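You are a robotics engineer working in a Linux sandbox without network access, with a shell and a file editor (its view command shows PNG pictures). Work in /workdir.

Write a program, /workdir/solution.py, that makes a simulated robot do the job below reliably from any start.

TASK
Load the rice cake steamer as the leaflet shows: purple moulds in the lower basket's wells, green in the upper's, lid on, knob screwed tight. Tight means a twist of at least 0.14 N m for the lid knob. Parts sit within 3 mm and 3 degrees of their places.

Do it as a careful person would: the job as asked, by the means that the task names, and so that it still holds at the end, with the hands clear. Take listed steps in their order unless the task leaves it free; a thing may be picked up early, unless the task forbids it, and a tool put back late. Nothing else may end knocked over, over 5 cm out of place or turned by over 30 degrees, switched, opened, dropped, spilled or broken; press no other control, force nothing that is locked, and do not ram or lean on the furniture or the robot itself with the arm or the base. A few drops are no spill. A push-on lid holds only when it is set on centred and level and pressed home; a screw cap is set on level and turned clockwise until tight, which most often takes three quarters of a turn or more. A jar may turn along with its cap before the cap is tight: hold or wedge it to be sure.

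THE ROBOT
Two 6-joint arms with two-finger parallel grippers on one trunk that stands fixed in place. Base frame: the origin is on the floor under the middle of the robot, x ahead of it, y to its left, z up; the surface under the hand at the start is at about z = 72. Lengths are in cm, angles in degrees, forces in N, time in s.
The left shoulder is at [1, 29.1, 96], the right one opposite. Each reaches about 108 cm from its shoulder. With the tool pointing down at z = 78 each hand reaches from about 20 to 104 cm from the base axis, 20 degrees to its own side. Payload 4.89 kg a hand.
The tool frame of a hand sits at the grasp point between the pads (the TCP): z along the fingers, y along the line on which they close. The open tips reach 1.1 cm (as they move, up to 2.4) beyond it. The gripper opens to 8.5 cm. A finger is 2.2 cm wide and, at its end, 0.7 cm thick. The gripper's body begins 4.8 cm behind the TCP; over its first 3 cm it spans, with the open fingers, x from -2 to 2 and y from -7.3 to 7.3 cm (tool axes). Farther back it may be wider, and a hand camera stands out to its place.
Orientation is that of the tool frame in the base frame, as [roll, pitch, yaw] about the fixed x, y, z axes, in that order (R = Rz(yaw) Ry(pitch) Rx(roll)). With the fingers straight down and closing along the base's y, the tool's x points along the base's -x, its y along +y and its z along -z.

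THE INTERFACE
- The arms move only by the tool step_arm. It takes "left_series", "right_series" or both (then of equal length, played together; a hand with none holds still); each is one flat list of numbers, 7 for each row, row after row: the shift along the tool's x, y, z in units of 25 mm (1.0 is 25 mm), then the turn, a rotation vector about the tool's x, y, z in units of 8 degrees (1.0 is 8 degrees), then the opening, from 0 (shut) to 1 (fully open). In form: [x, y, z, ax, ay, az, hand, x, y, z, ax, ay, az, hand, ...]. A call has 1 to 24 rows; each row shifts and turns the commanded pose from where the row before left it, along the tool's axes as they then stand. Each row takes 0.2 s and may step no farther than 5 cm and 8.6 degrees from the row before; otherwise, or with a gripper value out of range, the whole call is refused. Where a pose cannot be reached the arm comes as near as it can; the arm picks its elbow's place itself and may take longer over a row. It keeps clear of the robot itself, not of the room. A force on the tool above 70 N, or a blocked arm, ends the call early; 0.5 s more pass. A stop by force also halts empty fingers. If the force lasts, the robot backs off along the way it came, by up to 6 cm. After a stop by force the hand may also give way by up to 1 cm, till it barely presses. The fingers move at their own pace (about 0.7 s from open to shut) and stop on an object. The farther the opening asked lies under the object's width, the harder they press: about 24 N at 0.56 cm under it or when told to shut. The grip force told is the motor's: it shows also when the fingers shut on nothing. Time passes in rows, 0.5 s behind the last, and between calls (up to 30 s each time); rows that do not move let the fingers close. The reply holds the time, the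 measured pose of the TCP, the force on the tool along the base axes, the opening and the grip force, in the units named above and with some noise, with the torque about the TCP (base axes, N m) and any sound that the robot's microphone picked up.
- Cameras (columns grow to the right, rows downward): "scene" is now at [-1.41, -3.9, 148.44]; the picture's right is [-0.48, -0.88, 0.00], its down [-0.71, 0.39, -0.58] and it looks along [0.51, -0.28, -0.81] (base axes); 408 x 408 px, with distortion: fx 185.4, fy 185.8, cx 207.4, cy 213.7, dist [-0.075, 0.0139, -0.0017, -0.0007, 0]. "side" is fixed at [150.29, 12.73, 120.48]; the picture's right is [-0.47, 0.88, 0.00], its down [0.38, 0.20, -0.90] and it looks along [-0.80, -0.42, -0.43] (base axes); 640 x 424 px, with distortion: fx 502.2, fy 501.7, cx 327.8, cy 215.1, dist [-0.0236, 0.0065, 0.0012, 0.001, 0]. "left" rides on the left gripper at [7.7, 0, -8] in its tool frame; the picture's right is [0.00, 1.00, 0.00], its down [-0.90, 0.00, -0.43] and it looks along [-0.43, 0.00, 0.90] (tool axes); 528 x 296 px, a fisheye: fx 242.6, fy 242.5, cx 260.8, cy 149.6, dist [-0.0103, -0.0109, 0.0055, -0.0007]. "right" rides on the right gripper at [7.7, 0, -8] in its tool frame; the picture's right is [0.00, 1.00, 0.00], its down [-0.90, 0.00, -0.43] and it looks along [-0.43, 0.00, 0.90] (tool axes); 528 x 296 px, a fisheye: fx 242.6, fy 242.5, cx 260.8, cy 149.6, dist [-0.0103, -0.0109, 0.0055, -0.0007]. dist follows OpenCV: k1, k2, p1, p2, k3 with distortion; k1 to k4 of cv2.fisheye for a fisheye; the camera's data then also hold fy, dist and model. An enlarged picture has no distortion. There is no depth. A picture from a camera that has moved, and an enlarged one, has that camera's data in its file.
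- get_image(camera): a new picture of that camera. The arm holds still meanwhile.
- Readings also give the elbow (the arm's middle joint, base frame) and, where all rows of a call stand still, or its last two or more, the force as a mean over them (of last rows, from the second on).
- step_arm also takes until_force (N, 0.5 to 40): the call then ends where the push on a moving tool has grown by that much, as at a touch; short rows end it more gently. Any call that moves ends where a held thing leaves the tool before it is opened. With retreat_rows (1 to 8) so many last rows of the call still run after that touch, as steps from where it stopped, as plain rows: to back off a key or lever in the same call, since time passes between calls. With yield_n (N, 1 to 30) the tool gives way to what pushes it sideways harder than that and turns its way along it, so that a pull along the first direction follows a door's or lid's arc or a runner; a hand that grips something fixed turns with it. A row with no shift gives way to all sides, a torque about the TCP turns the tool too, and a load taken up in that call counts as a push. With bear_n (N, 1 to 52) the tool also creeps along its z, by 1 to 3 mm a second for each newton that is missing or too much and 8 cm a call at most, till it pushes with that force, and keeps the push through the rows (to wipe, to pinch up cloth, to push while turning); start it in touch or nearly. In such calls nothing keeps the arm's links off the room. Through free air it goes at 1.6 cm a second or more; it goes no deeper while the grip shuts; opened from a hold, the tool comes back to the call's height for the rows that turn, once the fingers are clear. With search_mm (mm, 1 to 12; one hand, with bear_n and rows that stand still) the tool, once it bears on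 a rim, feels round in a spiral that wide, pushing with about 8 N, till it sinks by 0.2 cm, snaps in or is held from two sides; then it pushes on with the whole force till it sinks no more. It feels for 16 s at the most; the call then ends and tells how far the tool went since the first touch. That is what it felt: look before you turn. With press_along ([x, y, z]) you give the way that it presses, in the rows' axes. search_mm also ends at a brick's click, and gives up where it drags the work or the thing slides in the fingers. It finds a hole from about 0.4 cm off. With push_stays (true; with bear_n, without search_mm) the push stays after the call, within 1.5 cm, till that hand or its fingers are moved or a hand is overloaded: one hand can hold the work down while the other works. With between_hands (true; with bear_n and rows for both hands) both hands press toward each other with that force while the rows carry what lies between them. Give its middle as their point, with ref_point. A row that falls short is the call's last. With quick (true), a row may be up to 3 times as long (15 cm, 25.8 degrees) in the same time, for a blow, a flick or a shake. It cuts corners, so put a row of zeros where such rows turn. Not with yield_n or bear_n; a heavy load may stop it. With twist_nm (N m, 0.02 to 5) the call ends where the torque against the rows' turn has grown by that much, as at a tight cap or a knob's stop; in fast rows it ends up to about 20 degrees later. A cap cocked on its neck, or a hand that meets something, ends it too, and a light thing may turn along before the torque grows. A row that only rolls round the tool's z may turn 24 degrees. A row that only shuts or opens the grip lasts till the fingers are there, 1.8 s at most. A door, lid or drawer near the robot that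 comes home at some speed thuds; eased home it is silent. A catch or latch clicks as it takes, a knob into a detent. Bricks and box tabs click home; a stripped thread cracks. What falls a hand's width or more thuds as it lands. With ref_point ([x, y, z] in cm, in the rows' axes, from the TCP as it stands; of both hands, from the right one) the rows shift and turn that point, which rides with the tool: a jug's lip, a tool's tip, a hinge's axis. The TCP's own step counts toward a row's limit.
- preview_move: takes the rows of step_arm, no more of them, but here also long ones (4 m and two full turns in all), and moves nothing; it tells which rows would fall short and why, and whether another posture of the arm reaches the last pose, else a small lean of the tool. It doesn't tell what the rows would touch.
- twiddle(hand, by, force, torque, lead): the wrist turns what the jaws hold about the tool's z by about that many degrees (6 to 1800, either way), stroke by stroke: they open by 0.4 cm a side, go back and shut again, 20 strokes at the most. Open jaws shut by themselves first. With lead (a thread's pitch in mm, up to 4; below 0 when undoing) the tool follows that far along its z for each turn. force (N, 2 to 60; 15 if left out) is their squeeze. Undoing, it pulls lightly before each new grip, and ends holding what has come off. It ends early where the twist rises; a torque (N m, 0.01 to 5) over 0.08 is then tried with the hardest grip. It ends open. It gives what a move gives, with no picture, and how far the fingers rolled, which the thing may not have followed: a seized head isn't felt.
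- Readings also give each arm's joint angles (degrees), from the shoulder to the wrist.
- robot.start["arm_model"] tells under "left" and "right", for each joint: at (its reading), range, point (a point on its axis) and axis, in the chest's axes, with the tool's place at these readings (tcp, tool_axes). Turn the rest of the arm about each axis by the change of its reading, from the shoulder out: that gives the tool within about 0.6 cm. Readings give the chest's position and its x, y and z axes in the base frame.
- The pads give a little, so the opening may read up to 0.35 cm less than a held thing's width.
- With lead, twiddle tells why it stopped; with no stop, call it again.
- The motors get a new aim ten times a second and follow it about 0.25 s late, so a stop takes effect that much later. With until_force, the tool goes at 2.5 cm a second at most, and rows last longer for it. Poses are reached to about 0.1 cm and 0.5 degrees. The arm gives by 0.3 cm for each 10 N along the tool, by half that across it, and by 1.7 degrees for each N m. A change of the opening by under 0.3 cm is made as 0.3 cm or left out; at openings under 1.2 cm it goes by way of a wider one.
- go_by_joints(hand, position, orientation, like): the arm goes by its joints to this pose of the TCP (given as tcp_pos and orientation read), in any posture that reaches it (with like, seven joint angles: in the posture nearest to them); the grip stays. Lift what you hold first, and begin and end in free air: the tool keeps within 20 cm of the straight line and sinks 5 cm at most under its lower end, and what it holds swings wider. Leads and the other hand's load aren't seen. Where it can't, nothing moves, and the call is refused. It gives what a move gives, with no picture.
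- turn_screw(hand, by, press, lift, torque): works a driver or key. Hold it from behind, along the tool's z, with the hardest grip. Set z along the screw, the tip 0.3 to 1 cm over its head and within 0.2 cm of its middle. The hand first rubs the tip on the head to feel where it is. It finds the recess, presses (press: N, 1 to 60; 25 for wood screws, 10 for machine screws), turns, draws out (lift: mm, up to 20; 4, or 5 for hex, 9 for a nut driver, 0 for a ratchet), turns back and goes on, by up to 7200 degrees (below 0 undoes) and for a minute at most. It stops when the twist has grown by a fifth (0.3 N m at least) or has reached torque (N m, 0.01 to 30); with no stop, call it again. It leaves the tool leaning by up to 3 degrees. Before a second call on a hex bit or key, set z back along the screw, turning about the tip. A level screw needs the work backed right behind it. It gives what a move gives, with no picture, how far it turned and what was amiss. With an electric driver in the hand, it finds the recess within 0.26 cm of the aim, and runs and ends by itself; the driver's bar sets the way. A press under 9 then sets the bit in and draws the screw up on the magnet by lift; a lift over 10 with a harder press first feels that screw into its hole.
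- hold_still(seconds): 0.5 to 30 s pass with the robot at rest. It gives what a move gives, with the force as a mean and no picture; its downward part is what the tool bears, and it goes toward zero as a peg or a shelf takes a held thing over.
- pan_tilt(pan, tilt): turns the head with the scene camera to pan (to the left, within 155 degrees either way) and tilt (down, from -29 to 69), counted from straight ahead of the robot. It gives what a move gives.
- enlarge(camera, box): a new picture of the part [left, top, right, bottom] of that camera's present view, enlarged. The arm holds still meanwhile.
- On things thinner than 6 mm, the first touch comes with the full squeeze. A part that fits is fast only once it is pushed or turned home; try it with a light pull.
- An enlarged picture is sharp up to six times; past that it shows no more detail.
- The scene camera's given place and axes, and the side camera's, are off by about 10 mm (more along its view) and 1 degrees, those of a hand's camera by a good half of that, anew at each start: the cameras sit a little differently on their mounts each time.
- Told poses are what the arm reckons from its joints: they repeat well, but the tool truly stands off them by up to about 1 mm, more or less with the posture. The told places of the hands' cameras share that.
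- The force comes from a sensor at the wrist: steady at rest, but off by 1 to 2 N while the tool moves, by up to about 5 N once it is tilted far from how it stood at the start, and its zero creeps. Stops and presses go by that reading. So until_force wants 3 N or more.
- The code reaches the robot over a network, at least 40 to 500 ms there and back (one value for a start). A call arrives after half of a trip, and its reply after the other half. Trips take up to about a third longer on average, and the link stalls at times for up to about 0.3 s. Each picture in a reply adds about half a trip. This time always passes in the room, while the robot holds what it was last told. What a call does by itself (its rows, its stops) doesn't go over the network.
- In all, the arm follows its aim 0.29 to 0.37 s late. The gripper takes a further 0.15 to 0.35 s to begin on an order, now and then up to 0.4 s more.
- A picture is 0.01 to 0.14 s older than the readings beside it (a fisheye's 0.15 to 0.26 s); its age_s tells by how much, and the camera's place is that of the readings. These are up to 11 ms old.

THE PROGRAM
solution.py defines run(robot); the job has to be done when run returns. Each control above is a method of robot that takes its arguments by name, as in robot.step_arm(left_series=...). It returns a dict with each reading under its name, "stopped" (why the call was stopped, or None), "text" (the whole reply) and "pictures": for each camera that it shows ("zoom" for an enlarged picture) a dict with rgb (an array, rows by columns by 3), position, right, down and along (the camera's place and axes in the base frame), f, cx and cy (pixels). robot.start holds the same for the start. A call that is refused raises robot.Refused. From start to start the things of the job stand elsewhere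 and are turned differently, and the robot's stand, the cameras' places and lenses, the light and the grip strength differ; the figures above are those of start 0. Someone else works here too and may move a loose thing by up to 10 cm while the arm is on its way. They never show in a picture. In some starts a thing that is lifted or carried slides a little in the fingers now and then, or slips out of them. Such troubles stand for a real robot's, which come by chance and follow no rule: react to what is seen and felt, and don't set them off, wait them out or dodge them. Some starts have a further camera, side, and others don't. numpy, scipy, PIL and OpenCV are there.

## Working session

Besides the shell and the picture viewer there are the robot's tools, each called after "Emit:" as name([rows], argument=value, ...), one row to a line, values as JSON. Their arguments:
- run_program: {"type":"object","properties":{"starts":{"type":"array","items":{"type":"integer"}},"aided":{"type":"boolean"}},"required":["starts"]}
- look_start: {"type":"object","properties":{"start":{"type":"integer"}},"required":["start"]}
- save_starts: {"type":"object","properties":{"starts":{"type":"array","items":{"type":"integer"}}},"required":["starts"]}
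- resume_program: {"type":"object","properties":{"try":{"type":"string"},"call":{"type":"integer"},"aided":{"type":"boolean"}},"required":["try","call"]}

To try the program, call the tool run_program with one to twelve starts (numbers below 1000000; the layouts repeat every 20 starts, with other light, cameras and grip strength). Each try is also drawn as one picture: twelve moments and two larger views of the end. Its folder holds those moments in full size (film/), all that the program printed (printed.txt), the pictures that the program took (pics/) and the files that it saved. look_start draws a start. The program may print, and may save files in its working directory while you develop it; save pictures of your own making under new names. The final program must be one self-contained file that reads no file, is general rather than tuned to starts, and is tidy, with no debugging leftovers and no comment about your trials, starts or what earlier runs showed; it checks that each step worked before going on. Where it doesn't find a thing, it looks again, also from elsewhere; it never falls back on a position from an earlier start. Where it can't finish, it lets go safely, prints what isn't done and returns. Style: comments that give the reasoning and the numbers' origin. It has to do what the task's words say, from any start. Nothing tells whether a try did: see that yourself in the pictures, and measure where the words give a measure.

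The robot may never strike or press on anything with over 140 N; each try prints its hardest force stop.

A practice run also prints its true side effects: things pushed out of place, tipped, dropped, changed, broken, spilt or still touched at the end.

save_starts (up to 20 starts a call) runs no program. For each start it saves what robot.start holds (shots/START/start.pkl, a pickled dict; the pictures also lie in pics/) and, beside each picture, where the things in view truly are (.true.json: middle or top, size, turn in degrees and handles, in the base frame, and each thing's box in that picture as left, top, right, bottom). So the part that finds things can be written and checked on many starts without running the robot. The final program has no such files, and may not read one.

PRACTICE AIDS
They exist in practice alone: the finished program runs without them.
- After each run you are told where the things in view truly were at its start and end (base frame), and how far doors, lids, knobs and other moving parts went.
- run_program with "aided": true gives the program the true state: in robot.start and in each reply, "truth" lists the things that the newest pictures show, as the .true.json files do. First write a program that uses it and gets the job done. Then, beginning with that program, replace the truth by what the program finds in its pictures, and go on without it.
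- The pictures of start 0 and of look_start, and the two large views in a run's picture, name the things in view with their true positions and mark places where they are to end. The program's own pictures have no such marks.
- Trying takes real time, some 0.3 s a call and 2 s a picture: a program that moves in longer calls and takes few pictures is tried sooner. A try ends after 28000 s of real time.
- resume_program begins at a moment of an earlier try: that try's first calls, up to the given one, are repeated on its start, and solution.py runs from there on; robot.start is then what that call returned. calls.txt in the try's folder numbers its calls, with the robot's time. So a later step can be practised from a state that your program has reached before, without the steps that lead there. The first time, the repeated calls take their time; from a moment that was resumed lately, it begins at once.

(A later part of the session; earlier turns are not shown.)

```bash
cd /workdir && cat src/e_handler.py src/f_job.py
```

```text
# ---------------------------------------------------------------------------------------------
# Taking and setting down

# opening before the grip, opening asked for the grip, width when held, opening to let go
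Jaws = namedtuple('Jaws', 'open shut held release')
MOULD_JAWS = Jaws(5.0, 3.2, 3.8, 4.6)       # 0.6 cm under its width is a firm grip, about 24 N
JAWS = {'basket': Jaws(2.6, 0.0, 0.4, 2.0), 'lid': Jaws(2.0, 0.0, 0.58, 2.0),
        'knob': Jaws(4.6, 0.0, 3.23, 4.4), 'purple': MOULD_JAWS, 'green': MOULD_JAWS}
MOST_LEAN = 55      # beyond that the gripper's body meets the table before the fingers do


def grips(part, floor):
    """Ways to hold a part, as (cost, tool pose in the part's frame)."""
    if part.kind == 'basket':
        # Pinch the wall 0.5 cm under the rim, clear of the handles, with the camera on either side.
        for angle, side in product(range(0, 360, 10), (90, -90)):
            if 35 < angle % 180 < 145:
                place = (PAN_RADIUS - PAN_WALL / 2) * heading(angle) + (HEIGHT['basket'] - 0.5) * UP
                yield 0.0, Pose(place, hand_axes(angle + side))
    elif part.kind == 'lid':
        # Only the stud can be gripped: the fingers' lowest corner goes down to 2 mm over its root.
        # The lid may lie beyond the reach of a plumb hand.
        for lean, yaw in product(range(0, -MOST_LEAN, -4), range(0, 360, 10)):
            axes = hand_axes(yaw, lean)
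            corner = axes @ (1.1 * np.sign(lean), 0, FINGERTIP)
            yield -lean / 6, Pose((DOME_TOP + 0.2) * UP - corner, axes)
    else:
        # Pads 1.25 cm down a mould's side hold its rim well and clear the wells' rings. On the
        # knob they cover the head and stay above the shank. A lean gets the hand round the stack,
        # close to the arm's base, and at a part that has fallen over. If that lies hard against
        # something, it may have to be taken by its ends.
        widest, depth = (2.0, 1.65) if part.kind == 'knob' else (2.8, 1.15)
        axis, points = part.pose.R[:, 2], part.points
        for lean, yaw in product(range(-54, MOST_LEAN, 6), range(0, 360, 10)):
            axes = hand_axes(yaw, lean)
            _, across, along = axes.T
            tool = Pose(part.pose(widest * UP) - depth * along, axes)
            extent = (points - tool.p) @ across
            tool = tool.raised((extent.min() + extent.max()) / 2, across)
            tips = tool(box_corners((-1.1, 1.1), (0,), (FINGERTIP,)))
            lift = max(floor + 0.25 - tips[:, 2].min(), 0)
            cost = angle_between(along, -axis) / 6 + 12 * lift + 25 * min(abs(across @ axis), 0.4)
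            yield cost, part.pose.inverse() * tool.raised(lift)


def approach(part):
    """From where a part is approached: the direction, and the distance of the last look.

    From there the camera sees it past the fingers and nearly plumb.
    """
    return 5.0 if part.kind == 'lid' else 8.0, part.pose.R[:, 2] if part.kind in LARGE else UP


class Handler(Scout):
    """Picks parts up and sets them down."""

    def choose_grip(self, part, seat=None):
        """The grip with most room and least lean, or None. With a seat, it has to suit that too."""
        room, top = self.room, self.top()
        hand, solids = hand_balls(JAWS[part.kind].open), room.solids(skip=[part])
        inside = span(part.middle - top.pose.p) < PAN_RADIUS
        floor = top.pose.p[2] + FLOOR + WELL_DEPTH if inside else room.table
        best, best_score = None, -np.inf
        for cost, grip in sorted(grips(part, floor), key=lambda choice: choice[0]):
            if 1.5 - cost < best_score:
                break
            tool = part.pose * grip
            tools = [tool, tool.raised(*approach(part))]
            if seat:
                tools += [seat * grip, (seat * grip).raised(4.0)]
            gap = min(room.room_for(pose, hand, solids) for pose in tools)
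            score = min(gap, 1.5) - cost - 0.3 * self.turning_cost(tool)
            score -= sum(1 for axes in part.tried if axes[:, 0] @ tool.R[:, 0] > 0.8)
            if gap > 0.2 and score > best_score:
                best, best_score = grip, score
        return best

    def give_up_on(self, part, reason):
        """The part is not as it was thought to be: it has to be looked for anew."""
        self.room.loose.remove(part)
        self.lost.append(part)
        raise Trouble(reason)

    def close_in(self, part, seat):
        """Hover over a part and measure it from there. Gives a grip that has room."""
        room = self.room
        self.arm.opening = JAWS[part.kind].open
        for _ in range(3):
            grip = self.choose_grip(part, seat)
            if grip is None:
                self.give_up_on(part, f'there is no room to grip the {part}')
            hover = (part.pose * grip).raised(*approach(part))
            self.travel(hover)
            if not room.stands(part):
                return grip     # it has fallen, and has only just been measured
            view = self.look(part.pose(hull(part.kind) * (1 if part.kind in LARGE else (3, 3, 1))))
            pose = self.refit(view, part)
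            if pose is None:
                self.give_up_on(part, f'the {part} is not where it was')
            part.pose, part.weight = pose, 9.0
            self.update_room(view)
            change = hover.inverse() * (pose * grip).raised(*approach(part))
            if (np.linalg.norm(change.p) < 2.0 and np.linalg.norm(turn_vector(change.R)) < 10
                    and room.room_for(pose * grip, self.hand(), room.solids(skip=[part])) > 0.1):
                return grip
        raise Trouble(f'things keep moving round the {part}')

    def pick(self, part, seat=None):
        arm, jaws = self.arm, JAWS[part.kind]
        grip = self.close_in(part, seat)
        tool, (height, way) = part.pose * grip, approach(part)
        part.tried.append(tool.R)
        self.check(arm.straight(tool.raised(height - 3.0, way)))
        if part.kind == 'lid' and part.pose.tilt < 30:      # a steeper one would skid
            # The stud is short: find the dome by touch, then give the pads 2 mm to close over it.
            touch = arm.feel(tool.raised(-1.2, way), 0.2)
            if touch is None or touch > 1.8:
                self.give_up_on(part, 'the lid was not felt where it was seen')
            arm.play([arm.aim.raised(0.2, way)] * 2)
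        else:
            touch = arm.feel(tool, 0.5, 6.0)
            if touch is not None and touch > 0.3:
                self.give_up_on(part, f'the fingers met something above the {part}')
            self.check(arm.move([arm.aim]))
        # A fallen part may be caught off its widest place.
        fallen = part.kind not in LARGE and part.askew
        if abs(arm.grip(0.0 if fallen else jaws.shut) - jaws.held) > (1.2 if fallen else 0.25):
            self.give_up_on(part, f'the fingers missed the {part}')
        self.room.loose.remove(part)
        # Closing fingers draw a round part into their middle.
        in_hand = arm.pose.inverse() * part.pose
        in_hand.p[1] = grip.inverse().p[1]
        self.held, self.held_width = Part(part.kind, in_hand), arm.width
        self.check(self.back_off(4.5, 1.5))

    def measure_held(self):
        """Correct the held part's pose in the hand, where it may have slid."""
        held = self.held
        view = self.look(self.arm.pose(held.points))
        guess = view.tool * held.pose
        if held.kind == 'basket':
            pose, holes, _ = fit_holes(view, guess, LOOSE)
            seen = len(holes) >= 30
        else:
            # Between the pads it can slide along them and swing about the line where they hold
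            # it. One camera tells these apart poorly on a small part, so for those a plain slide
            # downward is believed unless the freer fit is clearly better.
            x, y, z = view.tool.R.T
            lever = np.cross(y, guess.p - guess(HEIGHT[held.kind] * UP)) * np.radians(1)
            freedom = np.array([np.r_[0.3 * x, 0, 0, 0], np.r_[0.05 * y, 0, 0, 0],
                                np.r_[0.3 * z, 0, 0, 0], 2.0 * np.r_[lever, y]])
            pose, support = fit_edges([view], held.kind, guess, freedom, 0.6)
            if held.kind not in LARGE:
                slid = fit_edges([view], held.kind, guess, DOWNWARD, 0.6)
                if slid[1] > 0.7 * support:
                    pose, support = slid
            seen = support > 0.4
        if seen:
            held.pose = view.tool.inverse() * pose
        return seen

    def back_off(self, height, step=2.0):
        """Straight up, as far as the arm reaches."""
        arm = self.arm
        rise = next((dz for dz in np.arange(height, 0, -0.5) if posture(arm.aim.raised(dz))), 0.0)
        return arm.straight(arm.aim.raised(rise), step)

    def let_go(self, clear):
        """Open the fingers and lift them clear."""
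        kind, self.held = self.held.kind, None
        self.arm.grip(JAWS[kind].release)
        self.back_off(clear)

    def spin_for(self, seat, hover):
        """The seat of a round part, turned so that the hand has most room there."""
        hand, solids = hand_balls(JAWS[self.held.kind].release), self.room.solids()
        grip = self.held.pose.inverse()

        def score(pose):
            tool = pose * grip
            gap = min(self.room.room_for(tool.raised(dz), hand, solids) for dz in (0, hover))
            return min(gap, 1.0) - 0.2 * self.turning_cost(tool) - 9 * (gap < 0)

        return max((upright(seat.p, yaw) for yaw in range(0, 360, 10)), key=score)

    def lower(self, tool, gap, beyond=0.6):
        """Lower the held part to a tool pose, gently over the last `gap` and a little beyond.

        Gives how far above that pose it was felt to land; None if it never did.
        """
        arm = self.arm
        self.check(arm.straight(tool.raised(arm.aim.p[2] - tool.p[2])))
        touch = None
        if arm.aim.p[2] > tool.p[2] + gap + 1.0:
            touch = arm.feel(tool.raised(gap + 0.7), 0.5, 6.0)
        if touch is None:
            touch = arm.feel(tool.raised(-beyond))
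        self.check()
        return None if touch is None else arm.pose.p[2] - tool.p[2]

    def seats(self, seat, gap):
        """Lower the held part into a seat that it enters `gap` above home. True if it sits."""
        height = self.lower(seat * self.held.pose.inverse(), gap)
        # On a rim or a well's ring it would stop 0.5 cm higher or more.
        return height is not None and height < 0.3

    def resting_poses(self, spots):
        """Tool poses that bring the held part onto these spots, as upright as the hand can."""
        held, room = self.held, self.room
        hand, solids = hand_balls(JAWS[held.kind].release), room.solids()
        axis = held.pose.R[:, 2]
        wanted = np.degrees(np.arctan2(-axis[0], -axis[2]))
        leans = dict.fromkeys(np.clip(wanted, -most, most) for most in (MOST_LEAN, 45, 35, 20))
        for lean, spot in product(leans, spots):
            tools = [Pose(R=hand_axes(yaw, lean)) for yaw in range(0, 360, 20)]
            for tool in sorted(tools, key=self.turning_cost):
                points = tool(held.points)
                tool.p = spot - np.r_[tool(held.middle)[:2], points[:, 2].min()]
                # Fingers that reach past a tipped part come down first; it then drops a little.
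                tips = tool(box_corners((-1.2, 1.2), (0,), (FINGERTIP,)))
                tool = tool.raised(max(room.table + 0.3 - tips[:, 2].min(), 0))
                if all(room.room_for(tool.raised(dz), hand, solids) > 0.3 for dz in (0, 4)):
                    yield tool
                    break

    def set_down(self, near, reach=(45, 85)):
        """Put the held part on a free spot of the table, at a distance from the arm's base."""
        held, room = self.held, self.room
        margin = 2.0 if held.kind in LARGE else 4.5     # a small part needs room for the fingers
        spots = sorted(room.free_spots(RADIUS[held.kind], margin), key=lambda spot: (
            not reach[0] < span(spot - ARM_BASE) < reach[1], span(spot - near)))
        for tool in islice(self.resting_poses(spots[:120:4]), 3):
            self.travel(tool.raised(4.0))
            height = self.lower(tool, 1.0)
            if height is None or height < 1.5:          # more than any slide in the fingers
                self.lost.append(Part(held.kind, self.arm.pose * held.pose))
                return self.let_go(6.0)
            self.check(self.back_off(4.0))
        raise Trouble(f'there is no place to set the {held} down')

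    def find_upright(self, kind):
        """A part that is ready to be picked up. One that has fallen is first stood on the table,
        unless it is a basket or the lid that lies nearly level."""
        for _ in range(4):
            part = self.find(kind)
            if self.room.stands(part) or (kind in LARGE and part.pose.tilt < 5):
                return part
            self.pick(part)
            self.set_down(part.middle)
        raise Trouble(f'the {name(kind)} could not be stood up')

    def clear_hand(self):
        """After trouble: put down what is held, or open the fingers, and lift the hand."""
        if self.held:
            self.check(self.back_off(5.0))
            self.set_down(self.arm.aim.p)
        else:
            self.arm.grip(max(self.arm.width + 1.2, 2.0))
            self.back_off(8.0)


# ---------------------------------------------------------------------------------------------
# The leaflet's steps

TRIES = 6
SIDE = 55.0             # round the stack from its far side; from 45 on a leaning lid is in reach
STROKE = 280.0          # of the 350 degrees that the last joint can turn
TIGHT = 0.21            # N m: half as much again as the 0.14 asked for
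KNOB_SINKS = 1.05       # from the stud's top to where the knob's foot meets the dome


class Job(Handler):
    def __init__(self, robot):
        super().__init__(robot)
        self.steps = [('the lower basket', self.add_cover, 'basket'),
                      ('the purple moulds', self.fill, 'purple'),
                      ('the upper basket', self.add_cover, 'basket'),
                      ('the green moulds', self.fill, 'green'),
                      ('the lid', self.add_cover, 'lid'),
                      ('the knob', self.add_knob)]

    def persist(self, step, *arguments):
        """Try a step till it works; after trouble, the hand is cleared first."""
        for attempt in range(1, TRIES + 1):
            try:
                if attempt > 1:
                    self.clear_hand()
                return step(*arguments)
            except Trouble as trouble:
                if attempt == TRIES:
                    raise Failure(trouble) from trouble
                print(f'Trying again: {trouble}.')

    def fetch_lid(self):
        """Bring the lid nearer if the forearm could not get down to it over the full stack."""
        room, lid = self.room, self.find('lid')
        room.stack.append(Part('basket', self.cover_seat().raised(1.0)))
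        grip = self.choose_grip(lid)
        room.stack.pop()
        if grip is None:
            self.pick(lid)
            # Within 97 cm of the arm's base the lid needs so little lean that the wrist stays high.
            self.set_down(lid.pose.p, reach=(45, 97))

    def swing_in(self, hover):
        """Bring a lid from beyond the stack round to its side. If it fell off the far side of the
        rim, it would lean there with its stud out of the arm's reach."""
        middle = (self.arm.aim * self.held.pose).p - self.top().pose.p
        angle = wrap(bearing(middle) - bearing(self.top().pose.p - ARM_BASE))
        if abs(angle) < SIDE and span(middle) > 2 * PAN_RADIUS:
            aside = hover.raised(2 * PAN_RADIUS + 1, heading(bearing(middle) - angle + SIDE))
            if self.room.room_for(aside, self.hand(), self.room.solids()) > 1.0:
                self.travel(aside)

    def place_cover(self, kind):
        part = self.find_upright(kind)
        if self.room.stands(part):      # else it has fallen onto the stack, and hides it
            view = self.locate_stack()
            if self.top().kind == 'pot':    # its rim is a poorer mark than steam holes: look twice
                first = self.top().pose
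                self.locate_stack([view])
                second = self.top().pose
                if span(second.p - first.p) < 0.4:
                    self.shift_stack(between(first, second, 9.0, count=2)[0])
        self.pick(part, self.cover_seat() if kind == 'basket' else None)
        seat = self.spin_for(self.cover_seat(), 4.0) if kind == 'lid' else self.cover_seat()
        hover = (seat * self.held.pose.inverse()).raised(NESTING + 2.5)
        if kind == 'lid':
            self.swing_in(hover)
        self.travel(hover)
        for _ in range(2):      # it may slide between the look and the landing
            if self.measure_held() and self.seats(seat, NESTING):
                break
            self.check(self.back_off(3.0))
        else:
            raise Trouble(f'the {part} does not sit')
        cover = Part(kind, seat)
        self.room.stack.append(cover)
        self.let_go(6.0)
        self.room.stack.pop()
        self.lost.append(cover)         # until it has been seen in its place
        pose = self.refit(self.look_at(seat(HEIGHT[kind] * UP), 20), cover)
        if pose is None or span(pose.p - seat.p) > 0.4 or abs(wrap(pose.yaw - seat.yaw)) > 2.0:
            raise Trouble(f'the {part} is not in its place')
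        self.lost.remove(cover)
        self.room.stack.append(Part(kind, pose))

    def add_cover(self, kind):
        """Set a basket or the lid on the stack."""
        if kind == 'basket' and self.top().kind == 'basket':
            self.persist(self.fetch_lid)
        self.persist(self.place_cover, kind)

    def place_mould(self, colour, well):
        self.pick(self.find_upright(colour))
        basket = self.top()
        for _ in range(4):
            seat = self.spin_for(Pose(basket.pose(well)), 6.0)
            self.travel((seat * self.held.pose.inverse()).raised(HEIGHT['basket'] + 1.5))
            pose = self.refit(self.look(), basket)
            if pose is None or span(pose.p - basket.pose.p) > 1.0:
                self.locate_stack()
                continue
            self.shift_stack(pose)
            seat = Pose(basket.pose(well), seat.R)
            if self.measure_held() and self.seats(seat, WELL_DEPTH):
                self.room.stack.append(Part(colour, seat))
                return self.let_go(7.0)
            self.check(self.back_off(5.0))
        raise Trouble(f'the {self.held} does not sit')

    def check_wells(self, colour):
        """Look into the basket from two sides. Moulds that do not sit are to be taken out again."""
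        basket, views = self.top(), []
        self.locate_stack()
        for _ in range(2):
            view = self.look_at(basket.middle, 21, 20, views, 7.5)
            pose = self.refit(view, basket)
            if pose is None:
                raise Trouble('the basket was not seen')
            # Seen against the basket, the moulds are free of the arm's own error.
            view.camera = basket.pose * pose.inverse() * view.camera
            views.append(view)
        for mould in [part for part in self.room.stack if part.kind == colour]:
            pose, support = fit_edges(views, colour, mould.pose, LOOSE)
            _note('well', pose.p - mould.pose.p, round(pose.tilt, 1), round(support, 2))
            if support < 0.4 or pose.tilt > 6 or np.linalg.norm(pose.p - mould.pose.p) > 0.45:
                print(f'A {mould} does not sit in its well.')
                self.room.stack.remove(mould)
                self.lost.append(mould)

    def empty_wells(self, colour):
        moulds = [part for part in self.room.stack if part.kind == colour]
        return [well for well in WELLS
                if all(span(mould.pose.p - self.top().pose(well)) > 2 for mould in moulds)]

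    def fill(self, colour):
        for _ in range(3):
            for well in self.empty_wells(colour):
                self.persist(self.place_mould, colour, well)
            self.persist(self.check_wells, colour)
            if not self.empty_wells(colour):
                return
        raise Failure(f'not every {name(colour)} sits in its well')

    def stud(self):
        """The tip of the lid's stud."""
        return self.top().pose(HEIGHT['lid'] * UP)

    def wound_back(self):
        """The hand's axes from which a stroke uses the middle of the last joint's range."""
        # The wrist hangs beside the arm's plane, which puts that middle 12 degrees to the right.
        return hand_axes(bearing(self.stud() - ARM_BASE) - 12 + STROKE / 2)

    def start_knob(self):
        """Set the knob on the stud and give it its first stroke."""
        arm, knob = self.arm, self.find_upright('knob')
        self.locate_stack()
        self.pick(knob)
        stud = self.stud()
        seat = upright(stud, bearing(self.wound_back()[:, 1]) - bearing(self.held.pose.R[1]))
        self.travel((seat * self.held.pose.inverse()).raised(1.5))
        if not self.measure_held():
            raise Trouble('the knob was not seen in the hand')
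        # It lands on the stud's tip or, with the tip in its bore, on the thread 0.7 cm lower.
        if self.lower(seat * self.held.pose.inverse(), 0.3, KNOB_SINKS) is None:
            raise Trouble('the stud was not felt under the knob')
        # The thread may catch from here on, and the knob must not be lifted: the lid would follow.
        self.held = None
        self.room.stack.append(Part('knob', Pose(stud - KNOB_SINKS * UP)))
        # The hand may lean, so it goes round the stud and presses straight down.
        on_stud = Pose(stud).inverse() * arm.aim
        poses = [upright(stud, -angle) * on_stud for angle in np.arange(8, STROKE + 1, 8)]
        down = [float(value) for value in -UP @ arm.aim.R]
        arm.play(poses, bear_n=8, twist_nm=0.1, press_along=down)
        arm.grip(JAWS['knob'].open)
        self.check(self.back_off(4.0))

    def screw_down(self):
        """Turn the knob till it is tight; gives the twist. Pressing keeps the lid from turning."""
        arm, jaws = self.arm, JAWS['knob']
        grip = Pose(self.stud() + 2.5 * UP, self.wound_back())      # the pads are on its head
        arm.opening = jaws.open
        self.travel(grip.raised(4.0))
        blocked = arm.feel(grip, 0.5, 6.0) is not None
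        arm.move([arm.aim])
        for _ in range(9):      # four turns take it home, that is five strokes
            zero = arm.read('torque')[2]
            if blocked or abs(arm.grip(0.0) - jaws.held) > 0.3:
                self.lost.append(self.room.stack.pop())
                raise Trouble('the knob has not stayed on the stud')
            if arm.roll(STROKE, 14, bear_n=8, twist_nm=0.1):
                break
            arm.grip(jaws.release)
            self.check(arm.move(between(arm.aim, grip, 1.0, long_way=True)))
        # The last degrees go in small steps, with the twist read at rest.
        for _ in range(8):
            arm.play([arm.aim * upright((0, 0, 0), 4)] * 3, bear_n=10)
            twist = abs(arm.read('torque')[2] - zero)
            if twist > TIGHT:
                return twist
        raise Trouble('the knob does not get tight')

    def fit_knob(self):
        if self.room.stack[-1].kind == 'knob':      # an earlier try has got it onto the stud
            self.locate_stack()
        else:
            self.start_knob()
        twist = self.screw_down()
        self.clear_hand()
        self.locate_stack()
        knob = self.room.stack[-1]
        view = self.look_at(knob.middle, 16, 45, size=3.0)
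        pose, support = fit_edges([view], 'knob', knob.pose, DOWNWARD)
        _note('knobfit', pose.p - knob.pose.p, support)
        if support < 0.4 or pose.p[2] - knob.pose.p[2] > 0.4:
            raise Trouble('the knob is not down on the lid')
        print(f'The knob is tight at {twist:.2f} N m.')

    def add_knob(self):
        self.persist(self.fit_knob)

    def do(self):
        self.persist(self.park_left_arm)
        self.persist(self.survey)
        while self.steps:
            _, step, *arguments = self.steps[0]
            step(*arguments)
            self.steps.pop(0)

    def withdraw(self):
        """Put down or let go of whatever is held, and leave the hand high above the table."""
        try:
            self.clear_hand()
        except Trouble:
            if self.held:       # no free spot: lower it till it rests on what is under it
                self.arm.feel(self.arm.aim.raised(self.room.table - self.arm.aim.p[2]), 0.3)
                self.let_go(8.0)
        self.back_off(max(SURVEY_HEIGHT - self.arm.aim.p[2], 0))


def run(robot):
    job = Job(robot)
    try:
        job.do()
        print('The steamer is loaded and closed.')
    except (Failure, robot.Refused) as failure:
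        print(f'Stopped: {failure}. Not done: {", ".join(step[0] for step in job.steps)}.')
    job.withdraw()
```

```bash
cd /workdir && cat src/c_arm.py; cat src/z_debug.py
```

```text
# ---------------------------------------------------------------------------------------------
# The arm. Its measures come from robot.start["arm_model"].

ARM_BASE = np.array([6.0, -42.0, 96.0])     # on the first axis, at the shoulder's height
UPPER_ARM, FOREARM, SIDE_OFFSET, WRIST, HAND_LENGTH = 42.5, 39.2, 13.4, 10.0, 24.2
HUB = ARM_BASE + (55.0, 22.0, 0.0)          # the middle of its reach; detours bend toward it
FARTHEST = 108.0                            # from there, with the hand leaning outward
FULL_OPENING = 8.5
FINGERTIP = 2.4                             # the nearly shut fingers reach this far past the TCP


def posture(tool):
    """Elbow, first and second wrist centres and the last joint's angle; None if out of reach.

    The arm stays in the posture that it starts in: elbow up, wrist hanging. A few degrees are kept
    in hand: the last joint ends at 175, and at an elbow bend of 159 the wrist meets the shoulder.
    """
    along = tool.R[:, 2]
    wrist = tool.p - HAND_LENGTH * along
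    out = wrist - ARM_BASE
    if span(out) < SIDE_OFFSET + 2:
        return None
    swing = bearing(out) - np.degrees(np.arcsin(SIDE_OFFSET / span(out)))
    ahead, left = heading(swing), heading(swing + 90)
    link = np.cross(along, left)
    link /= np.linalg.norm(link)
    knuckle = wrist - WRIST * link - SIDE_OFFSET * left
    forward, up = (knuckle - ARM_BASE) @ ahead, knuckle[2] - ARM_BASE[2]
    cosine = (forward ** 2 + up ** 2 - UPPER_ARM ** 2 - FOREARM ** 2) / (2 * UPPER_ARM * FOREARM)
    bend = np.arccos(np.clip(cosine, -1, 1))
    roll = np.degrees(np.arctan2(np.cross(-link, tool.R[:, 0]) @ along, -link @ tool.R[:, 0]))
    if not 12 < np.degrees(bend) < 156 or abs(roll) > 171:
        return None
    lift = np.arctan2(forward, up) - np.arctan2(FOREARM * np.sin(bend), UPPER_ARM + FOREARM * cosine)
    elbow = ARM_BASE + UPPER_ARM * (np.sin(lift) * ahead + np.cos(lift) * UP)
    return elbow, knuckle, wrist, left


def balls(points, radius):
    return np.insert(np.reshape(points, (-1, 3)).astype(float), 3, radius, axis=1)


def hand_balls(opening):
    """Balls (x, y, z, radius) that fill the fingers, the gripper and the camera; tool frame."""
    y = opening / 2
    finger = np.vstack([
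        balls(box_corners((-0.8, 0, 0.8), (y + 0.35,), (2.05, 1.45, 0.85)), 0.37),
        balls(box_corners((-0.55, 0.55), (y + 0.7,), (0.0, -0.9)), 0.72),
        balls(box_corners((-0.7, 0.7), (y + 1.3,), (-2.3,)), 1.2),
        balls(box_corners((-0.7, 0.7), (0.6 * y + 2.7,), (-4.3, -6.3)), 1.7)])
    body = [(0, 0, -9.0, 4.2), (0, 0, -11.5, 4.5), (0, 0, -14.0, 4.8), (0, 0, -19.0, 4.8)]
    camera = [(4.5, 0, -11.0, 2.8), (8.2, 0, -9.0, 3.0)]
    socket = balls(box_corners((-4.5,), (-1.2, 1.2), (-9.7, -11.7)), 2.1)   # opposite the camera
    return np.vstack([finger, finger * (1, -1, 1, 1), body, camera, socket])


def link_balls(elbow, knuckle, wrist, left):
    """Balls along the forearm and the wrist's housings, 1 cm too large; base frame."""
    bend = knuckle + SIDE_OFFSET * left
    return np.vstack([balls(np.linspace(elbow, knuckle, 11), 6.9),
                      balls(np.linspace(knuckle, bend, 4), 6.2),
                      balls(np.linspace(1.2 * bend - 0.2 * wrist, wrist, 4), 6.2)])


def between(start, goal, step, spin_axis=UP, long_way=False, count=1):
    """Poses from start (left out) to goal, at most `step` and 8 degrees apart.

    The turn is split into a spin about an axis of the tool frame and the least swing of that
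    axis, so that a held part whose own axis it is stays level.
    """
    before, after = start.R @ spin_axis, goal.R @ spin_axis
    normal = np.cross(before, after)
    sine = np.linalg.norm(normal)
    swing = normal / max(sine, 1e-9) * np.degrees(np.arctan2(sine, before @ after))
    spin = turn_vector(start.R.T @ turn(-swing) @ goal.R) @ spin_axis
    if long_way:
        spin -= np.copysign(360.0, spin)
    count = int(np.ceil(max(np.linalg.norm(goal.p - start.p) / step,
                            np.hypot(spin, np.linalg.norm(swing)) / 8, count)))
    return [Pose(start.p + t * (goal.p - start.p), turn(t * swing) @ start.R @ turn(t * spin * spin_axis))
            for t in np.arange(1, count + 1) / count]


class Arm:
    """Moves one hand through poses of the base frame."""

    def __init__(self, robot, side):
        self.robot, self.side, self.reading = robot, side, robot.start
        self.aim = self.pose            # rows are relative, so the commanded pose is tracked here
        self.opening = min(self.width, FULL_OPENING)

    def read(self, name):
        return np.array(self.reading[f'{self.side}_{name}'], float)

    @property
    def pose(self):
        axes = Rotation.from_euler('xyz', self.read('orientation'), degrees=True).as_matrix()
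        return Pose(self.read('tcp_pos'), axes)

    @property
    def width(self):
        return float(self.read('gripper_width'))

    def play(self, poses, **options):
        """One row for each pose. Gives the reason if the robot stopped early, else None."""
        for first in range(0, len(poses), 24):
            rows = poses[first:first + 24]
            series = []
            for before, pose in zip([self.aim] + rows, rows):
                row = before.inverse() * pose
                series += [*(row.p / 2.5), *(turn_vector(row.R) / 8), self.opening / FULL_OPENING]
            options[self.side + '_series'] = [float(value) for value in series]
            try:
                self.reading = self.robot.step_arm(**options)
            except self.robot.Refused as refusal:
                raise Trouble(f'a move was refused ({refusal})') from refusal
            self.aim = rows[-1]
            if self.reading['stopped']:
                break
        if self.reading['stopped'] or 'bear_n' in options:     # the robot has moved the aim itself
            self.aim = self.pose
        return self.reading['stopped']

    def move(self, poses, **options):
        """Play poses in free air, and come to rest so that a picture will be sharp."""
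        stopped = self.play(poses + poses[-1:], **options)
        # The robot reaches its aim to 0.1 cm and 0.5 degrees. Following the readings only in
        # part averages that out of the tracked aim; a larger gap means that it fell short.
        pose = self.pose
        shift, rotation = pose.p - self.aim.p, turn_vector(pose.R @ self.aim.R.T)
        short = np.linalg.norm(shift) > 0.6 or np.linalg.norm(rotation) > 2.5
        self.aim = pose if short else self.aim.nudged(np.r_[0.5 * shift, 0.25 * rotation])
        return stopped or ('it fell short of its aim' if short else None)

    def straight(self, goal, step=2.0, **options):
        return self.move(between(self.aim, goal, step), **options)

    def feel(self, goal, step=0.15, force=4.0):
        """Creep straight to a pose, till a touch. Gives how far before it the touch came."""
        back = self.aim.p - goal.p
        if not self.play(between(self.aim, goal, step), until_force=force):
            return None
        # The command stays on the rows' line, as far along as the tool got.
        back /= np.linalg.norm(back)
        left = (self.pose.p - goal.p) @ back
        self.aim = goal.raised(left, back)
        return left

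    def roll(self, angle, step, **options):
        """Turn the hand about its own axis; with the fingers down, that is clockwise."""
        angles = np.linspace(0, angle, round(angle / step) + 1)[1:]
        return self.play([self.aim * upright((0, 0, 0), a) for a in angles], **options)

    def grip(self, opening):
        """Set the fingers and wait for them. Gives the width that they end at."""
        self.opening = min(opening, FULL_OPENING)
        self.play([self.aim])
        return self.width


# ---------------------------------------------------------------------------------------------
# What stands where, and the ways between

class Room:
    def __init__(self):
        self.table = TABLE_GUESS
        self.leaflet = None
        self.loose = []         # parts on the table
        self.stack = []         # the pot and what has been built on it, moulds included
        self.ground = None      # an outline round the parts' first places: surely table

    def note(self, part):
        """Enter a sighting. Of two that overlap the better one holds, unless the part has moved."""
        for other in list(self.loose):
            gap = span(other.middle - part.middle)
            if gap < 0.8 * (RADIUS[other.kind] + RADIUS[part.kind]):
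                moved = other.kind == part.kind and gap > 1.5
                if other.weight >= part.weight and not moved:
                    return
                self.loose.remove(other)
        self.loose.append(part)

    def stands(self, part):
        """Is it upright on the table?"""
        return not part.askew and abs(part.pose.p[2] - self.table) < 0.1

    def solids(self, skip=()):
        parts = [part for part in self.loose + self.stack if part not in skip]
        return np.vstack([part.solids() for part in parts] + [np.zeros((0, 6))])

    def clearance(self, shape, solids):
        """The least gap between some balls and the solids, the leaflet and the wall behind it."""
        points, radii = shape[:, :3], shape[:, 3]
        distance = span(points[:, None, :2] - solids[:, :2])
        sideways = np.maximum(solids[:, 2] - distance, distance - solids[:, 3])
        upward = np.maximum(solids[:, 4] - points[:, 2:], points[:, 2:] - solids[:, 5])
        gaps = np.hypot(np.maximum(sideways, 0), np.maximum(upward, 0)).min(axis=1, initial=99.0)
        if self.leaflet is not None:
            x, y, z = self.leaflet.inverse()(points).T
            lean = np.arctan2(LEAFLET_SETBACK, LEAFLET_HEIGHT)
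            # The leaflet is a wedge; its place is known to about 1 cm.
            wedge = np.max([np.abs(x) - LEAFLET_WIDTH / 2, z - LEAFLET_HEIGHT,
                            y * np.cos(lean) + z * np.sin(lean)], axis=0) - 1.0
            gaps = np.min([gaps, wedge, y + LEAFLET_DEPTH + 2.0], axis=0)
        # The table's height is known so well that a third of the usual gap will do.
        return min((gaps - radii).min(), 3 * (points[:, 2] - radii - self.table).min())

    def free_spots(self, radius, margin):
        """Places on the table where a disc of this radius keeps a margin from everything."""
        low, high = self.ground.min(axis=0), self.ground.max(axis=0)
        solids = self.solids()
        for x, y in product(np.arange(low[0], high[0], 1.5), np.arange(low[1], high[1], 1.5)):
            spot = np.array([x, y, self.table])
            if (cv2.pointPolygonTest(self.ground, (x, y), True) > 0.6 * radius
                    and (span(solids[:, :2] - spot[:2]) - solids[:, 3]).min() > radius + margin
                    and self.leaflet.inverse()(spot)[1] > radius + margin):
                yield spot

    def room_for(self, tool, hand, solids):
        """The clearance of the whole arm with a hand of these balls; -1 if it is out of reach."""
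        joints = posture(tool)
        if joints is None:
            return -1.0
        shape = np.column_stack([tool(hand[:, :3]), hand[:, 3]])
        return self.clearance(np.vstack([shape, link_balls(*joints)]), solids)

    def route(self, start, goal, hand, load=None):
        """Poses of a free way from start to goal. With a load (a pose in the tool frame), the way
        keeps it level and low, so that it has not far to fall."""
        axis, step = (load.R[:, 2], 3.0) if load else (UP, 3.5)
        for detour, long_way in product((0, 1), (False, True)):
            track = [start] + between(start, goal, step / (1 + detour), axis, long_way)
            bulge = detour * (HUB - (start.p + goal.p) / 2) / 2
            shares = np.sin(np.linspace(0, np.pi, len(track)))
            track = [pose.raised(share, bulge * (1, 1, 0)) for pose, share in zip(track, shares)]
            if span(np.diff([pose.p for pose in track], axis=0)).max() < 3.55:
                way = self.climb(track, hand, 0.1 if load else 0.0)
                if way:
                    return way
        raise Trouble('there is no free way for the arm')

    def climb(self, track, hand, height_cost):
        """The cheapest heights along a track of poses, by a shortest-path search; None if blocked."""
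        solids, start, goal = self.solids(), track[0], track[-1]
        heights = np.arange(min(start.p[2], goal.p[2]), max(start.p[2], goal.p[2]) + 20, 1.4)

        def pose_at(i, k):
            return track[i].raised(heights[k] - track[i].p[2])

        # 2 cm of room are wanted, as the arm cuts corners; the ends may lie closer to things.
        least = min(0.7, min(self.room_for(pose, hand, solids) for pose in (start, goal)) - 0.15)
        first, last = (np.abs(heights - pose.p[2]).argmin() for pose in (start, goal))
        queue, before = [(0.0, (0, first), (0, first), True)], {}
        while queue:
            cost, node, parent, checked = heapq.heappop(queue)
            if node in before:
                continue
            if not checked:
                a, b = pose_at(*parent), goal if node == (len(track) - 1, last) else pose_at(*node)
                gap = min(self.room_for(pose, hand, solids)
                          for pose in (Pose((a.p + b.p) / 2, b.R), b))
                if gap > max(least, -0.9):
                    heapq.heappush(queue, (cost + 3 * max(2.0 - gap, 0), node, parent, True))
                continue
            before[node] = parent
            if node == (len(track) - 1, last):
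                way = [goal]
                while (node := before[node]) != (0, first):
                    way.insert(0, pose_at(*node))
                return way
            for di, dk in product((0, 1), range(-2, 3)):
                i, k = node[0] + di, node[1] + dk
                if i < len(track) and 0 <= k < len(heights) and (i, k) not in before:
                    step_cost = 1 + 0.03 * dk ** 2 + height_cost * k
                    heapq.heappush(queue, (cost + step_cost, (i, k), node, False))
        return None


# ==== development only ====
import pickle, traceback, sys, os
np.set_printoptions(precision=2, suppress=True, linewidth=170)
DROP = {'basket': 0, 'lid': 2, 'knob': 3, 'seed': 2}   #DROP
if DROP: TRIES = 10
_KIND = {'steamer pot': 'pot', 'steamer basket': 'basket', 'steamer lid': 'lid', 'lid knob': 'knob', 'purple cake mould': 'purple', 'green cake mould': 'green'}
_LOG, _NOTES, _S = [], [], {'truth': None, 'n': 0, 't': 0, 'drops': 0}
def _note(*a): _NOTES.append(f"[{_S['n']} t{_S['t']:.0f}] " + ' '.join(str(x) for x in a))
class _Spy:
    def __init__(s, robot): s._r = robot; s.start = robot.start; s.Refused = robot.Refused
    def __getattr__(s, name):
        f = getattr(s._r, name)
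        def g(**k):
            r = f(**k); _S['n'] += 1; _S['t'] = r.get('t', _S['t'])
            if name == 'enlarge': _S['truth'] = r.get('truth'); _S['pic'] = r['pictures']['zoom']
            extra = [l for l in r['text'].split('\n') if ('sound' in l.lower() or 'hear' in l.lower())]
            if r.get('stopped') and 'as much as was asked' not in r['stopped'] or extra: _note('STOP', (r.get('stopped') or '')[:80], extra, r.get('right_tcp_pos'), r.get('right_gripper_width'))
            return r
        return g
def _err(kind, pose):
    T = [t for t in _S['truth'] or [] if _KIND.get(t['name']) == kind]
    if not T: return ''
    c = pose(HEIGHT[kind] / 2 * UP); t = min(T, key=lambda t: np.linalg.norm(t['centre'] - c))
    return f"err {c - t['centre']} tilt {pose.tilt:.1f}/{t['tilt']}" + (f" yaw {wrap(pose.yaw - t['yaw']):.1f}" if kind in PANS else '')
def _wrap(name, after):
    f = getattr(Job, name)
    def g(self, *a, **k):
        r = f(self, *a, **k); after(self, r, *a); return r
    setattr(Job, name, g)
def _look(self, v, *a):
    st = [f.name for f in traceback.extract_stack() if f.name not in ('g', '_look', 'look_at')]
    _LOG.append(dict(n=_S['n'], pic={k: x for k, x in _S['pic'].items() if k != 'rgb'}, p=v.tool.p, R=v.tool.R, w=self.arm.width, truth=_S['truth'], tag='/'.join(st[-2:]),
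        mount=(self.mount.p, self.mount.R), table=self.room.table, held=self.held and (self.held.kind, self.held.pose.p, self.held.pose.R), leaflet=self.room.leaflet and (self.room.leaflet.p, self.room.leaflet.R), ground=self.room.ground,
        parts=[(q.kind, q.pose.p, q.pose.R, q in self.room.stack) for q in self.room.loose + self.room.stack]))
_wrap('look', _look)
_wrap('refit', lambda s, r, v, p, *a: (p.kind in LARGE or not r) and _note('refit', p.kind, r and _err(p.kind, r)))
_wrap('measure_held', lambda s, r: _note('held', s.held.kind, r, s.held.pose.p, round(180 - s.held.pose.tilt, 1), _err(s.held.kind, s.arm.pose * s.held.pose)))
_wrap('pick', lambda s, r, p, *a: _note('picked', p.kind, p.pose.p, _err(p.kind, p.pose), s.held.pose.p, round(180 - s.held.pose.tilt, 1), s.arm.width))
_wrap('lower', lambda s, r, tool, *a: _note('lowered', r and round(r, 2), s.arm.pose.p - tool.p, s.arm.read('force')))
_wrap('track_down', lambda s, r, l: _note('tracked', l.kind, l.middle, '->', [(p.middle, _err(p.kind, p.pose)) for p in s.room.loose[-1:] if p.kind == l.kind], len(s.room.loose)))
_wrap('screw_down', lambda s, r: _note('screwed', r, s.arm.pose.p - s.stud(), s.arm.read('torque')))
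_wrap('survey', lambda s, r: _note('survey', s.mount.p, turn_vector(s.mount.R), round(s.room.table, 2), ''.join(sorted(p.kind[0] for p in s.room.loose)), s.room.leaflet.p))
_travel = Job.travel
def _dropping_travel(self, goal):
    rng = _S['rng']
    st = [f.name for f in traceback.extract_stack()]
    key = self.held and self.held.kind
    if self.held and 'set_down' not in st and not self.lost and _S.get(key, 0) < DROP.get(key, 0) and ('swing_in' not in st or rng.random() < 0.3):
        _S[key] = _S.get(key, 0) + 1
        way = self.room.route(self.arm.aim, goal, self.hand(), self.held.pose); k = rng.integers(1, len(way) + 1); arm = self.arm
        tip = rng.choice(DROP.get('tip', [0])) if self.held.kind not in LARGE else 0
        arm.play(way[:max(k - 2, 0)]) if k > 2 else None
        if tip:
            arm.play(way[max(k - 2, 0):k]); g = arm.aim * Pose(R=turn([0, tip, 0])); g = g.raised(2.0)
            if self.room.room_for(g, self.hand(), self.room.solids()) > 1: arm.straight(g)
            arm.grip(self.held_width + 1.5)
        else:
            arm.opening = self.held_width + 2.0; arm.play(way[max(k - 2, 0):k + 1])
        arm.move([arm.aim] * 3); _note('DROPPED', self.held.kind, k, len(way), tip, (arm.pose * self.held.pose).p); self.back_off(5); arm.grip(0); self.check()
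    return _travel(self, goal)
Job.travel = _dropping_travel
_print = print
def print(*a): _note('PRINT', *a); _print(*a) if not DROP or not str(a[0]).startswith('Trying') else None
_run = run
def run(robot):
    _S['rng'] = np.random.default_rng(int(abs(sum(robot.start['right_tcp_pos']) * 100)) + DROP.get('seed', 0))
    try: _run(_Spy(robot))
    except Exception: _note(traceback.format_exc()); _print(traceback.format_exc()[-600:])
    finally:
        pickle.dump(_LOG, open('log.pkl', 'wb')); open('notes.txt', 'w').write('\n'.join(_NOTES) + '\n')
```

```bash
cd /workdir && cat dev/t16.py dev/off.py dev/t17.py dev/build.sh dev/rep.sh dev/ed.py dev/pv.py dev/fin.py; ls runs | tail -30
```

```text
# replay track_down measurements offline: t16.py run...
import off
from off import *
import _all
V='-v' in sys.argv
_all._note=(lambda *a: print('     ',*a)) if V else (lambda *a: None)
class R: start=pickle.load(open(f'../shots/1/start.pkl','rb'))
def episodes(run):
    L=load(run);notes=open(f'/workdir/runs/{run}/notes.txt').read().split('\n')
    for ln in notes:
        if '] tracked ' in ln:
            n=int(ln[1:].split()[0]);kind=ln.split()[3];lost=np.array([float(x) for x in ln.split('[')[2].split(']')[0].split()])
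            i=max(k for k,l in enumerate(L) if l['n']<=n);ep=[]
            while i>=0 and 'track_down' in L[i]['tag'] and (not ep or (L[i]['n']>prev)): ep.insert(0,L[i]);i-=1
            prev=n
            yield n,kind,lost,ep
        elif '] ' in ln and 'prev' not in locals(): prev=0
if __name__=='__main__':
  for run in [a for a in sys.argv[1:] if a[0]!='-']:
    for n,kind,lost,ep in episodes(run):
        J=Job(R);room=J.room;l=ep[0];room.leaflet=Pose(*l['leaflet']);room.ground=l['ground'];room.table=l['table']
        for k,p,Rm,st in l['parts']: (room.stack if st else room.loose).append(Part(k,Pose(p,Rm)))
        it=iter(ep)
        def look_at(*a,**k):
            try: l=next(it)
            except StopIteration: l=dict(ep[-1]);v=view(l);v.hidden[:]=1;return v
            J.truth=l['truth'];return view(l)
        J.look_at=look_at;n0=len(room.loose);t=time.time()
        try: J.track_down(Part(kind,Pose(lost-HEIGHT[kind]/2*UP)))
        except Trouble as e: print(run,n,kind,e);continue
        if len(room.loose)==n0: print(run,n,kind,'NONE');continue
        p=room.loose[-1];T=[t_ for l in ep for t_ in l['truth'] or [] if KIND.get(t_['name'])==kind];t_=min(T,key=lambda t:np.linalg.norm(t['centre']-p.middle))
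        print(run,n,kind,p.middle,'err',p.middle-t_['centre'],'tilt',round(p.pose.tilt,1),t_['tilt'],'yaw',round(wrap(p.pose.yaw-t_['yaw']),1) if kind=='basket' else '',round(time.time()-t,1),'s')
import sys,glob,pickle,time
src=''.join(open(f).read() for f in sorted(glob.glob('/workdir/src/[a-y]_*.py')))
open('/workdir/dev/_all.py','w').write(src)
from _all import *
np.set_printoptions(precision=2,suppress=True,linewidth=170)
KIND={'steamer pot':'pot','steamer basket':'basket','steamer lid':'lid','lid knob':'knob','purple cake mould':'purple','green cake mould':'green','steamer leaflet':'leaflet'}
def views(f,mount=Pose()):
    log=pickle.load(open(f,'rb'))
    return [View(l['pic'],Pose(l['p'],l['R']),l['w'],mount) for l in log],log
def truth(log):
    T={}
    for l in log:
        for t in l['truth'] or []:
            if t['name'] in KIND: T[(KIND[t['name']],tuple(t['centre']))]=(KIND[t['name']],np.r_[t['centre'][:2],t['foot_top_z'][0]],t['yaw'])
    return list(T.values())
def near(T,kind,p):
    c=[t for t in T if t[0]==kind]
    return min(c,key=lambda t:span(t[1]-p)) if c else None
def draw(v,rgb,kind=None,pose=None,holes=None,gain=1.3):
    im=cv2.convertScaleAbs(rgb,alpha=gain);e=cv2.morphologyEx(v.hidden,cv2.MORPH_GRADIENT,np.ones((2,2)))>0;im[e]=(0,120,255)
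    if kind:
        for ed in EDGES[kind]:
            px,n=find_edge(v,ed,pose,.2)
            for q in px: cv2.circle(im,tuple(np.int32(q*16)),24,(255,255,0),-1,cv2.LINE_AA,4)
            P=v.pixels(pose(ed.radius*heading(np.arange(0,360,3.))+ed.height*UP));cv2.polylines(im,[np.int32(P*16)],True,(255,0,0),1,cv2.LINE_AA,4)
    if holes is not None:
        for q in holes: cv2.circle(im,tuple(np.int32(q*16)),40,(0,255,255),1,cv2.LINE_AA,4)
    return im
def sheet(ims,cols,name='../m.png',w=480):
    ims=[cv2.resize(i,(w,w),interpolation=cv2.INTER_AREA) for i in ims];ims+=[ims[0]*0]*(-len(ims)%cols)
    cv2.imwrite(name,np.vstack([np.hstack(ims[i:i+cols]) for i in range(0,len(ims),cols)])[:,:,::-1])
def load(run):
    d=f'/workdir/runs/{run}';log=pickle.load(open(d+'/log.pkl','rb'));files=sorted(glob.glob(d+'/pics/*_zoom.png'),key=lambda f:int(f.split('/')[-1].split('_')[0]))[-len(log):]
    for l,f in zip(log,files): l['file']=f
    return log
def view(l):
    l['pic']['rgb']=cv2.imread(l['file'])[:,:,::-1].copy();return View(l['pic'],Pose(l['p'],l['R']),l['w'],Pose(*l['mount']))
from off import *
import _all
_all._note=lambda *a:None
class R: start=pickle.load(open(f'../shots/1/start.pkl','rb'))
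def state(run,n):
    l=[l for l in load(run) if l['n']<=n][-1];J=Job(R);room=J.room;room.leaflet=Pose(*l['leaflet']);room.ground=l['ground'];room.table=l['table']
    for k,p,Rm,st in l['parts']: (room.stack if st else room.loose).append(Part(k,Pose(p,Rm)))
    J.arm.aim=Pose(l['p'],l['R']);return J
def leaning_lid(J,az,tilt):
    c=J.top().pose.p;out=heading(az);R_=turn(tilt*heading(az+90));up=R_@(-out)
    rimz=J.top().pose.p[2]+4.8;foot=np.r_[c[:2],72]+out*(8.5+(rimz-72)/np.tan(np.radians(tilt)))
    return Part('lid',Pose(foot+8.3*up,R_))
if __name__=='__main__':
    J=state('022_start8',475)
    for tilt in (58,66,74):
      res=[]
      for az in range(-30,211,20):
        lid=leaning_lid(J,az,tilt);J.room.loose.append(lid);g=J.choose_grip(lid);J.room.loose.pop()
        res.append((az,g and (round(180-(lid.pose*g).tilt),round(180-g.tilt))))
      print(tilt,res)
    lid=leaning_lid(J,12,73);hand=hand_balls(2.0);S=J.room.solids();print(lid.middle)
    for cost,g,*_ in grips(lid,72):
        t=lid.pose*g
        if 180-t.tilt<30: print(round(cost,1),t.p,t.R[:,2],posture(t) is not None,round(J.room.room_for(t,hand,S),2),round(J.room.room_for(t.raised(*approach(lid)),hand,S),2))
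#!/bin/bash
# build.sh [final]
cd /workdir/src
if [ "$1" = final ]; then cat [a-y]_*.py | grep -v '^ *_note(' > ../solution.py; else cat [a-z]_*.py > ../solution.py; fi
python3 -c "import ast;ast.parse(open('/workdir/solution.py').read())" && wc -l ../solution.py
#!/bin/bash
# rep.sh run-prefix : the eventful lines of the notes
for d in /workdir/runs/$1_start*; do echo "== $(basename $d)"; grep -E "DROPPED|tracked|PRINT|STOP|Trace|Error|File|outlines|False" $d/notes.txt | grep -v -E "torque grew|slipped from" | sed -e 's/np.float64//g; s/array//g; s/stopped in row [0-9]* (right hand)://; s/; the commanded pose//; s/  */ /g' | cut -c1-${2:-150}; done
def sub(f,a,b):
    s=open(f).read(); assert s.count(a)==1,(f,a[:50],s.count(a)); open(f,'w').write(s.replace(a,b))
def between(f,a,b,new):
    s=open(f).read(); i=s.index(a); j=s.index(b,i); open(f,'w').write(s[:i]+new+s[j:])
A,B,C,D,E_,F,Z=['/workdir/src/'+n+'.py' for n in 'a_base b_vision c_arm d_scout e_handler f_job z_debug'.split()]
# pv.py run:n,n,n run:n ... -> m.png
from off import *
ims=[]
for a in sys.argv[1:]:
    run,ns=a.split(':');L=load(run)
    for n in map(int,ns.split(',')):
        l=min(L,key=lambda l:abs(l['n']-n));v=view(l);im=draw(v,l['pic']['rgb']);cv2.putText(im,f"{run[-3:]} {l['n']}",(5,40),0,1.3,(255,255,0),3);ims.append(im)
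sheet(ims,4,w=340)
# final errors from the last truth seen in each run's log
from off import *
for d in sorted(glob.glob(f'/workdir/runs/{sys.argv[1]}_start*')):
    L=pickle.load(open(d+'/log.pkl','rb'));T={}
    S=[l for l in L if l['truth']]
    if not S: continue
    def last(kind,z):
        for l in S[::-1]:
            c=[t for t in l['truth'] if KIND.get(t['name'])==kind and abs(t['centre'][2]-z)<.35]
            if len(c)>=(5 if kind in COLOURS else 1): return c
    pot=last('pot',74.7)[0];b1=last('basket',79.1)[0];b2=last('basket',83.2)[0];lid=last('lid',86.8)[0]
    c=lambda t:np.array(t['centre'][:2])
    def wells(b,ms,ref=None):
        W=upright(np.r_[c(b),0],b['yaw'])(WELLS)[:,:2];return np.array([np.linalg.norm(W-c(m),axis=1).min() for m in ms])
    P,G=last('purple',78.5),last('green',82.6)
    print(d[-8:],'b1',c(b1)-c(pot),round(wrap(b1['yaw']-pot['yaw']),1),'b2',c(b2)-c(b1),round(wrap(b2['yaw']-b1['yaw']),1),'lid',c(lid)-c(b2),'P',wells(b1,P).max().round(2),'G',wells(b2,G).max().round(2),'| pot: b2',np.linalg.norm(c(b2)-c(pot)).round(2),'lid',np.linalg.norm(c(lid)-c(pot)).round(2),wells(pot,P).max().round(2),wells(pot,G).max().round(2))
print(pot)
021_start13
021_start15
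021_start17
021_start18
021_start2
021_start3
022_start0
022_start14
022_start16
022_start5
022_start6
022_start8
023_start100
023_start101
023_start102
023_start103
023_start104
023_start105
023_start106
023_start107
023_start108
023_start109
023_start110
023_start111
024_start120
024_start121
024_start122
024_start123
024_start124
024_start129
```

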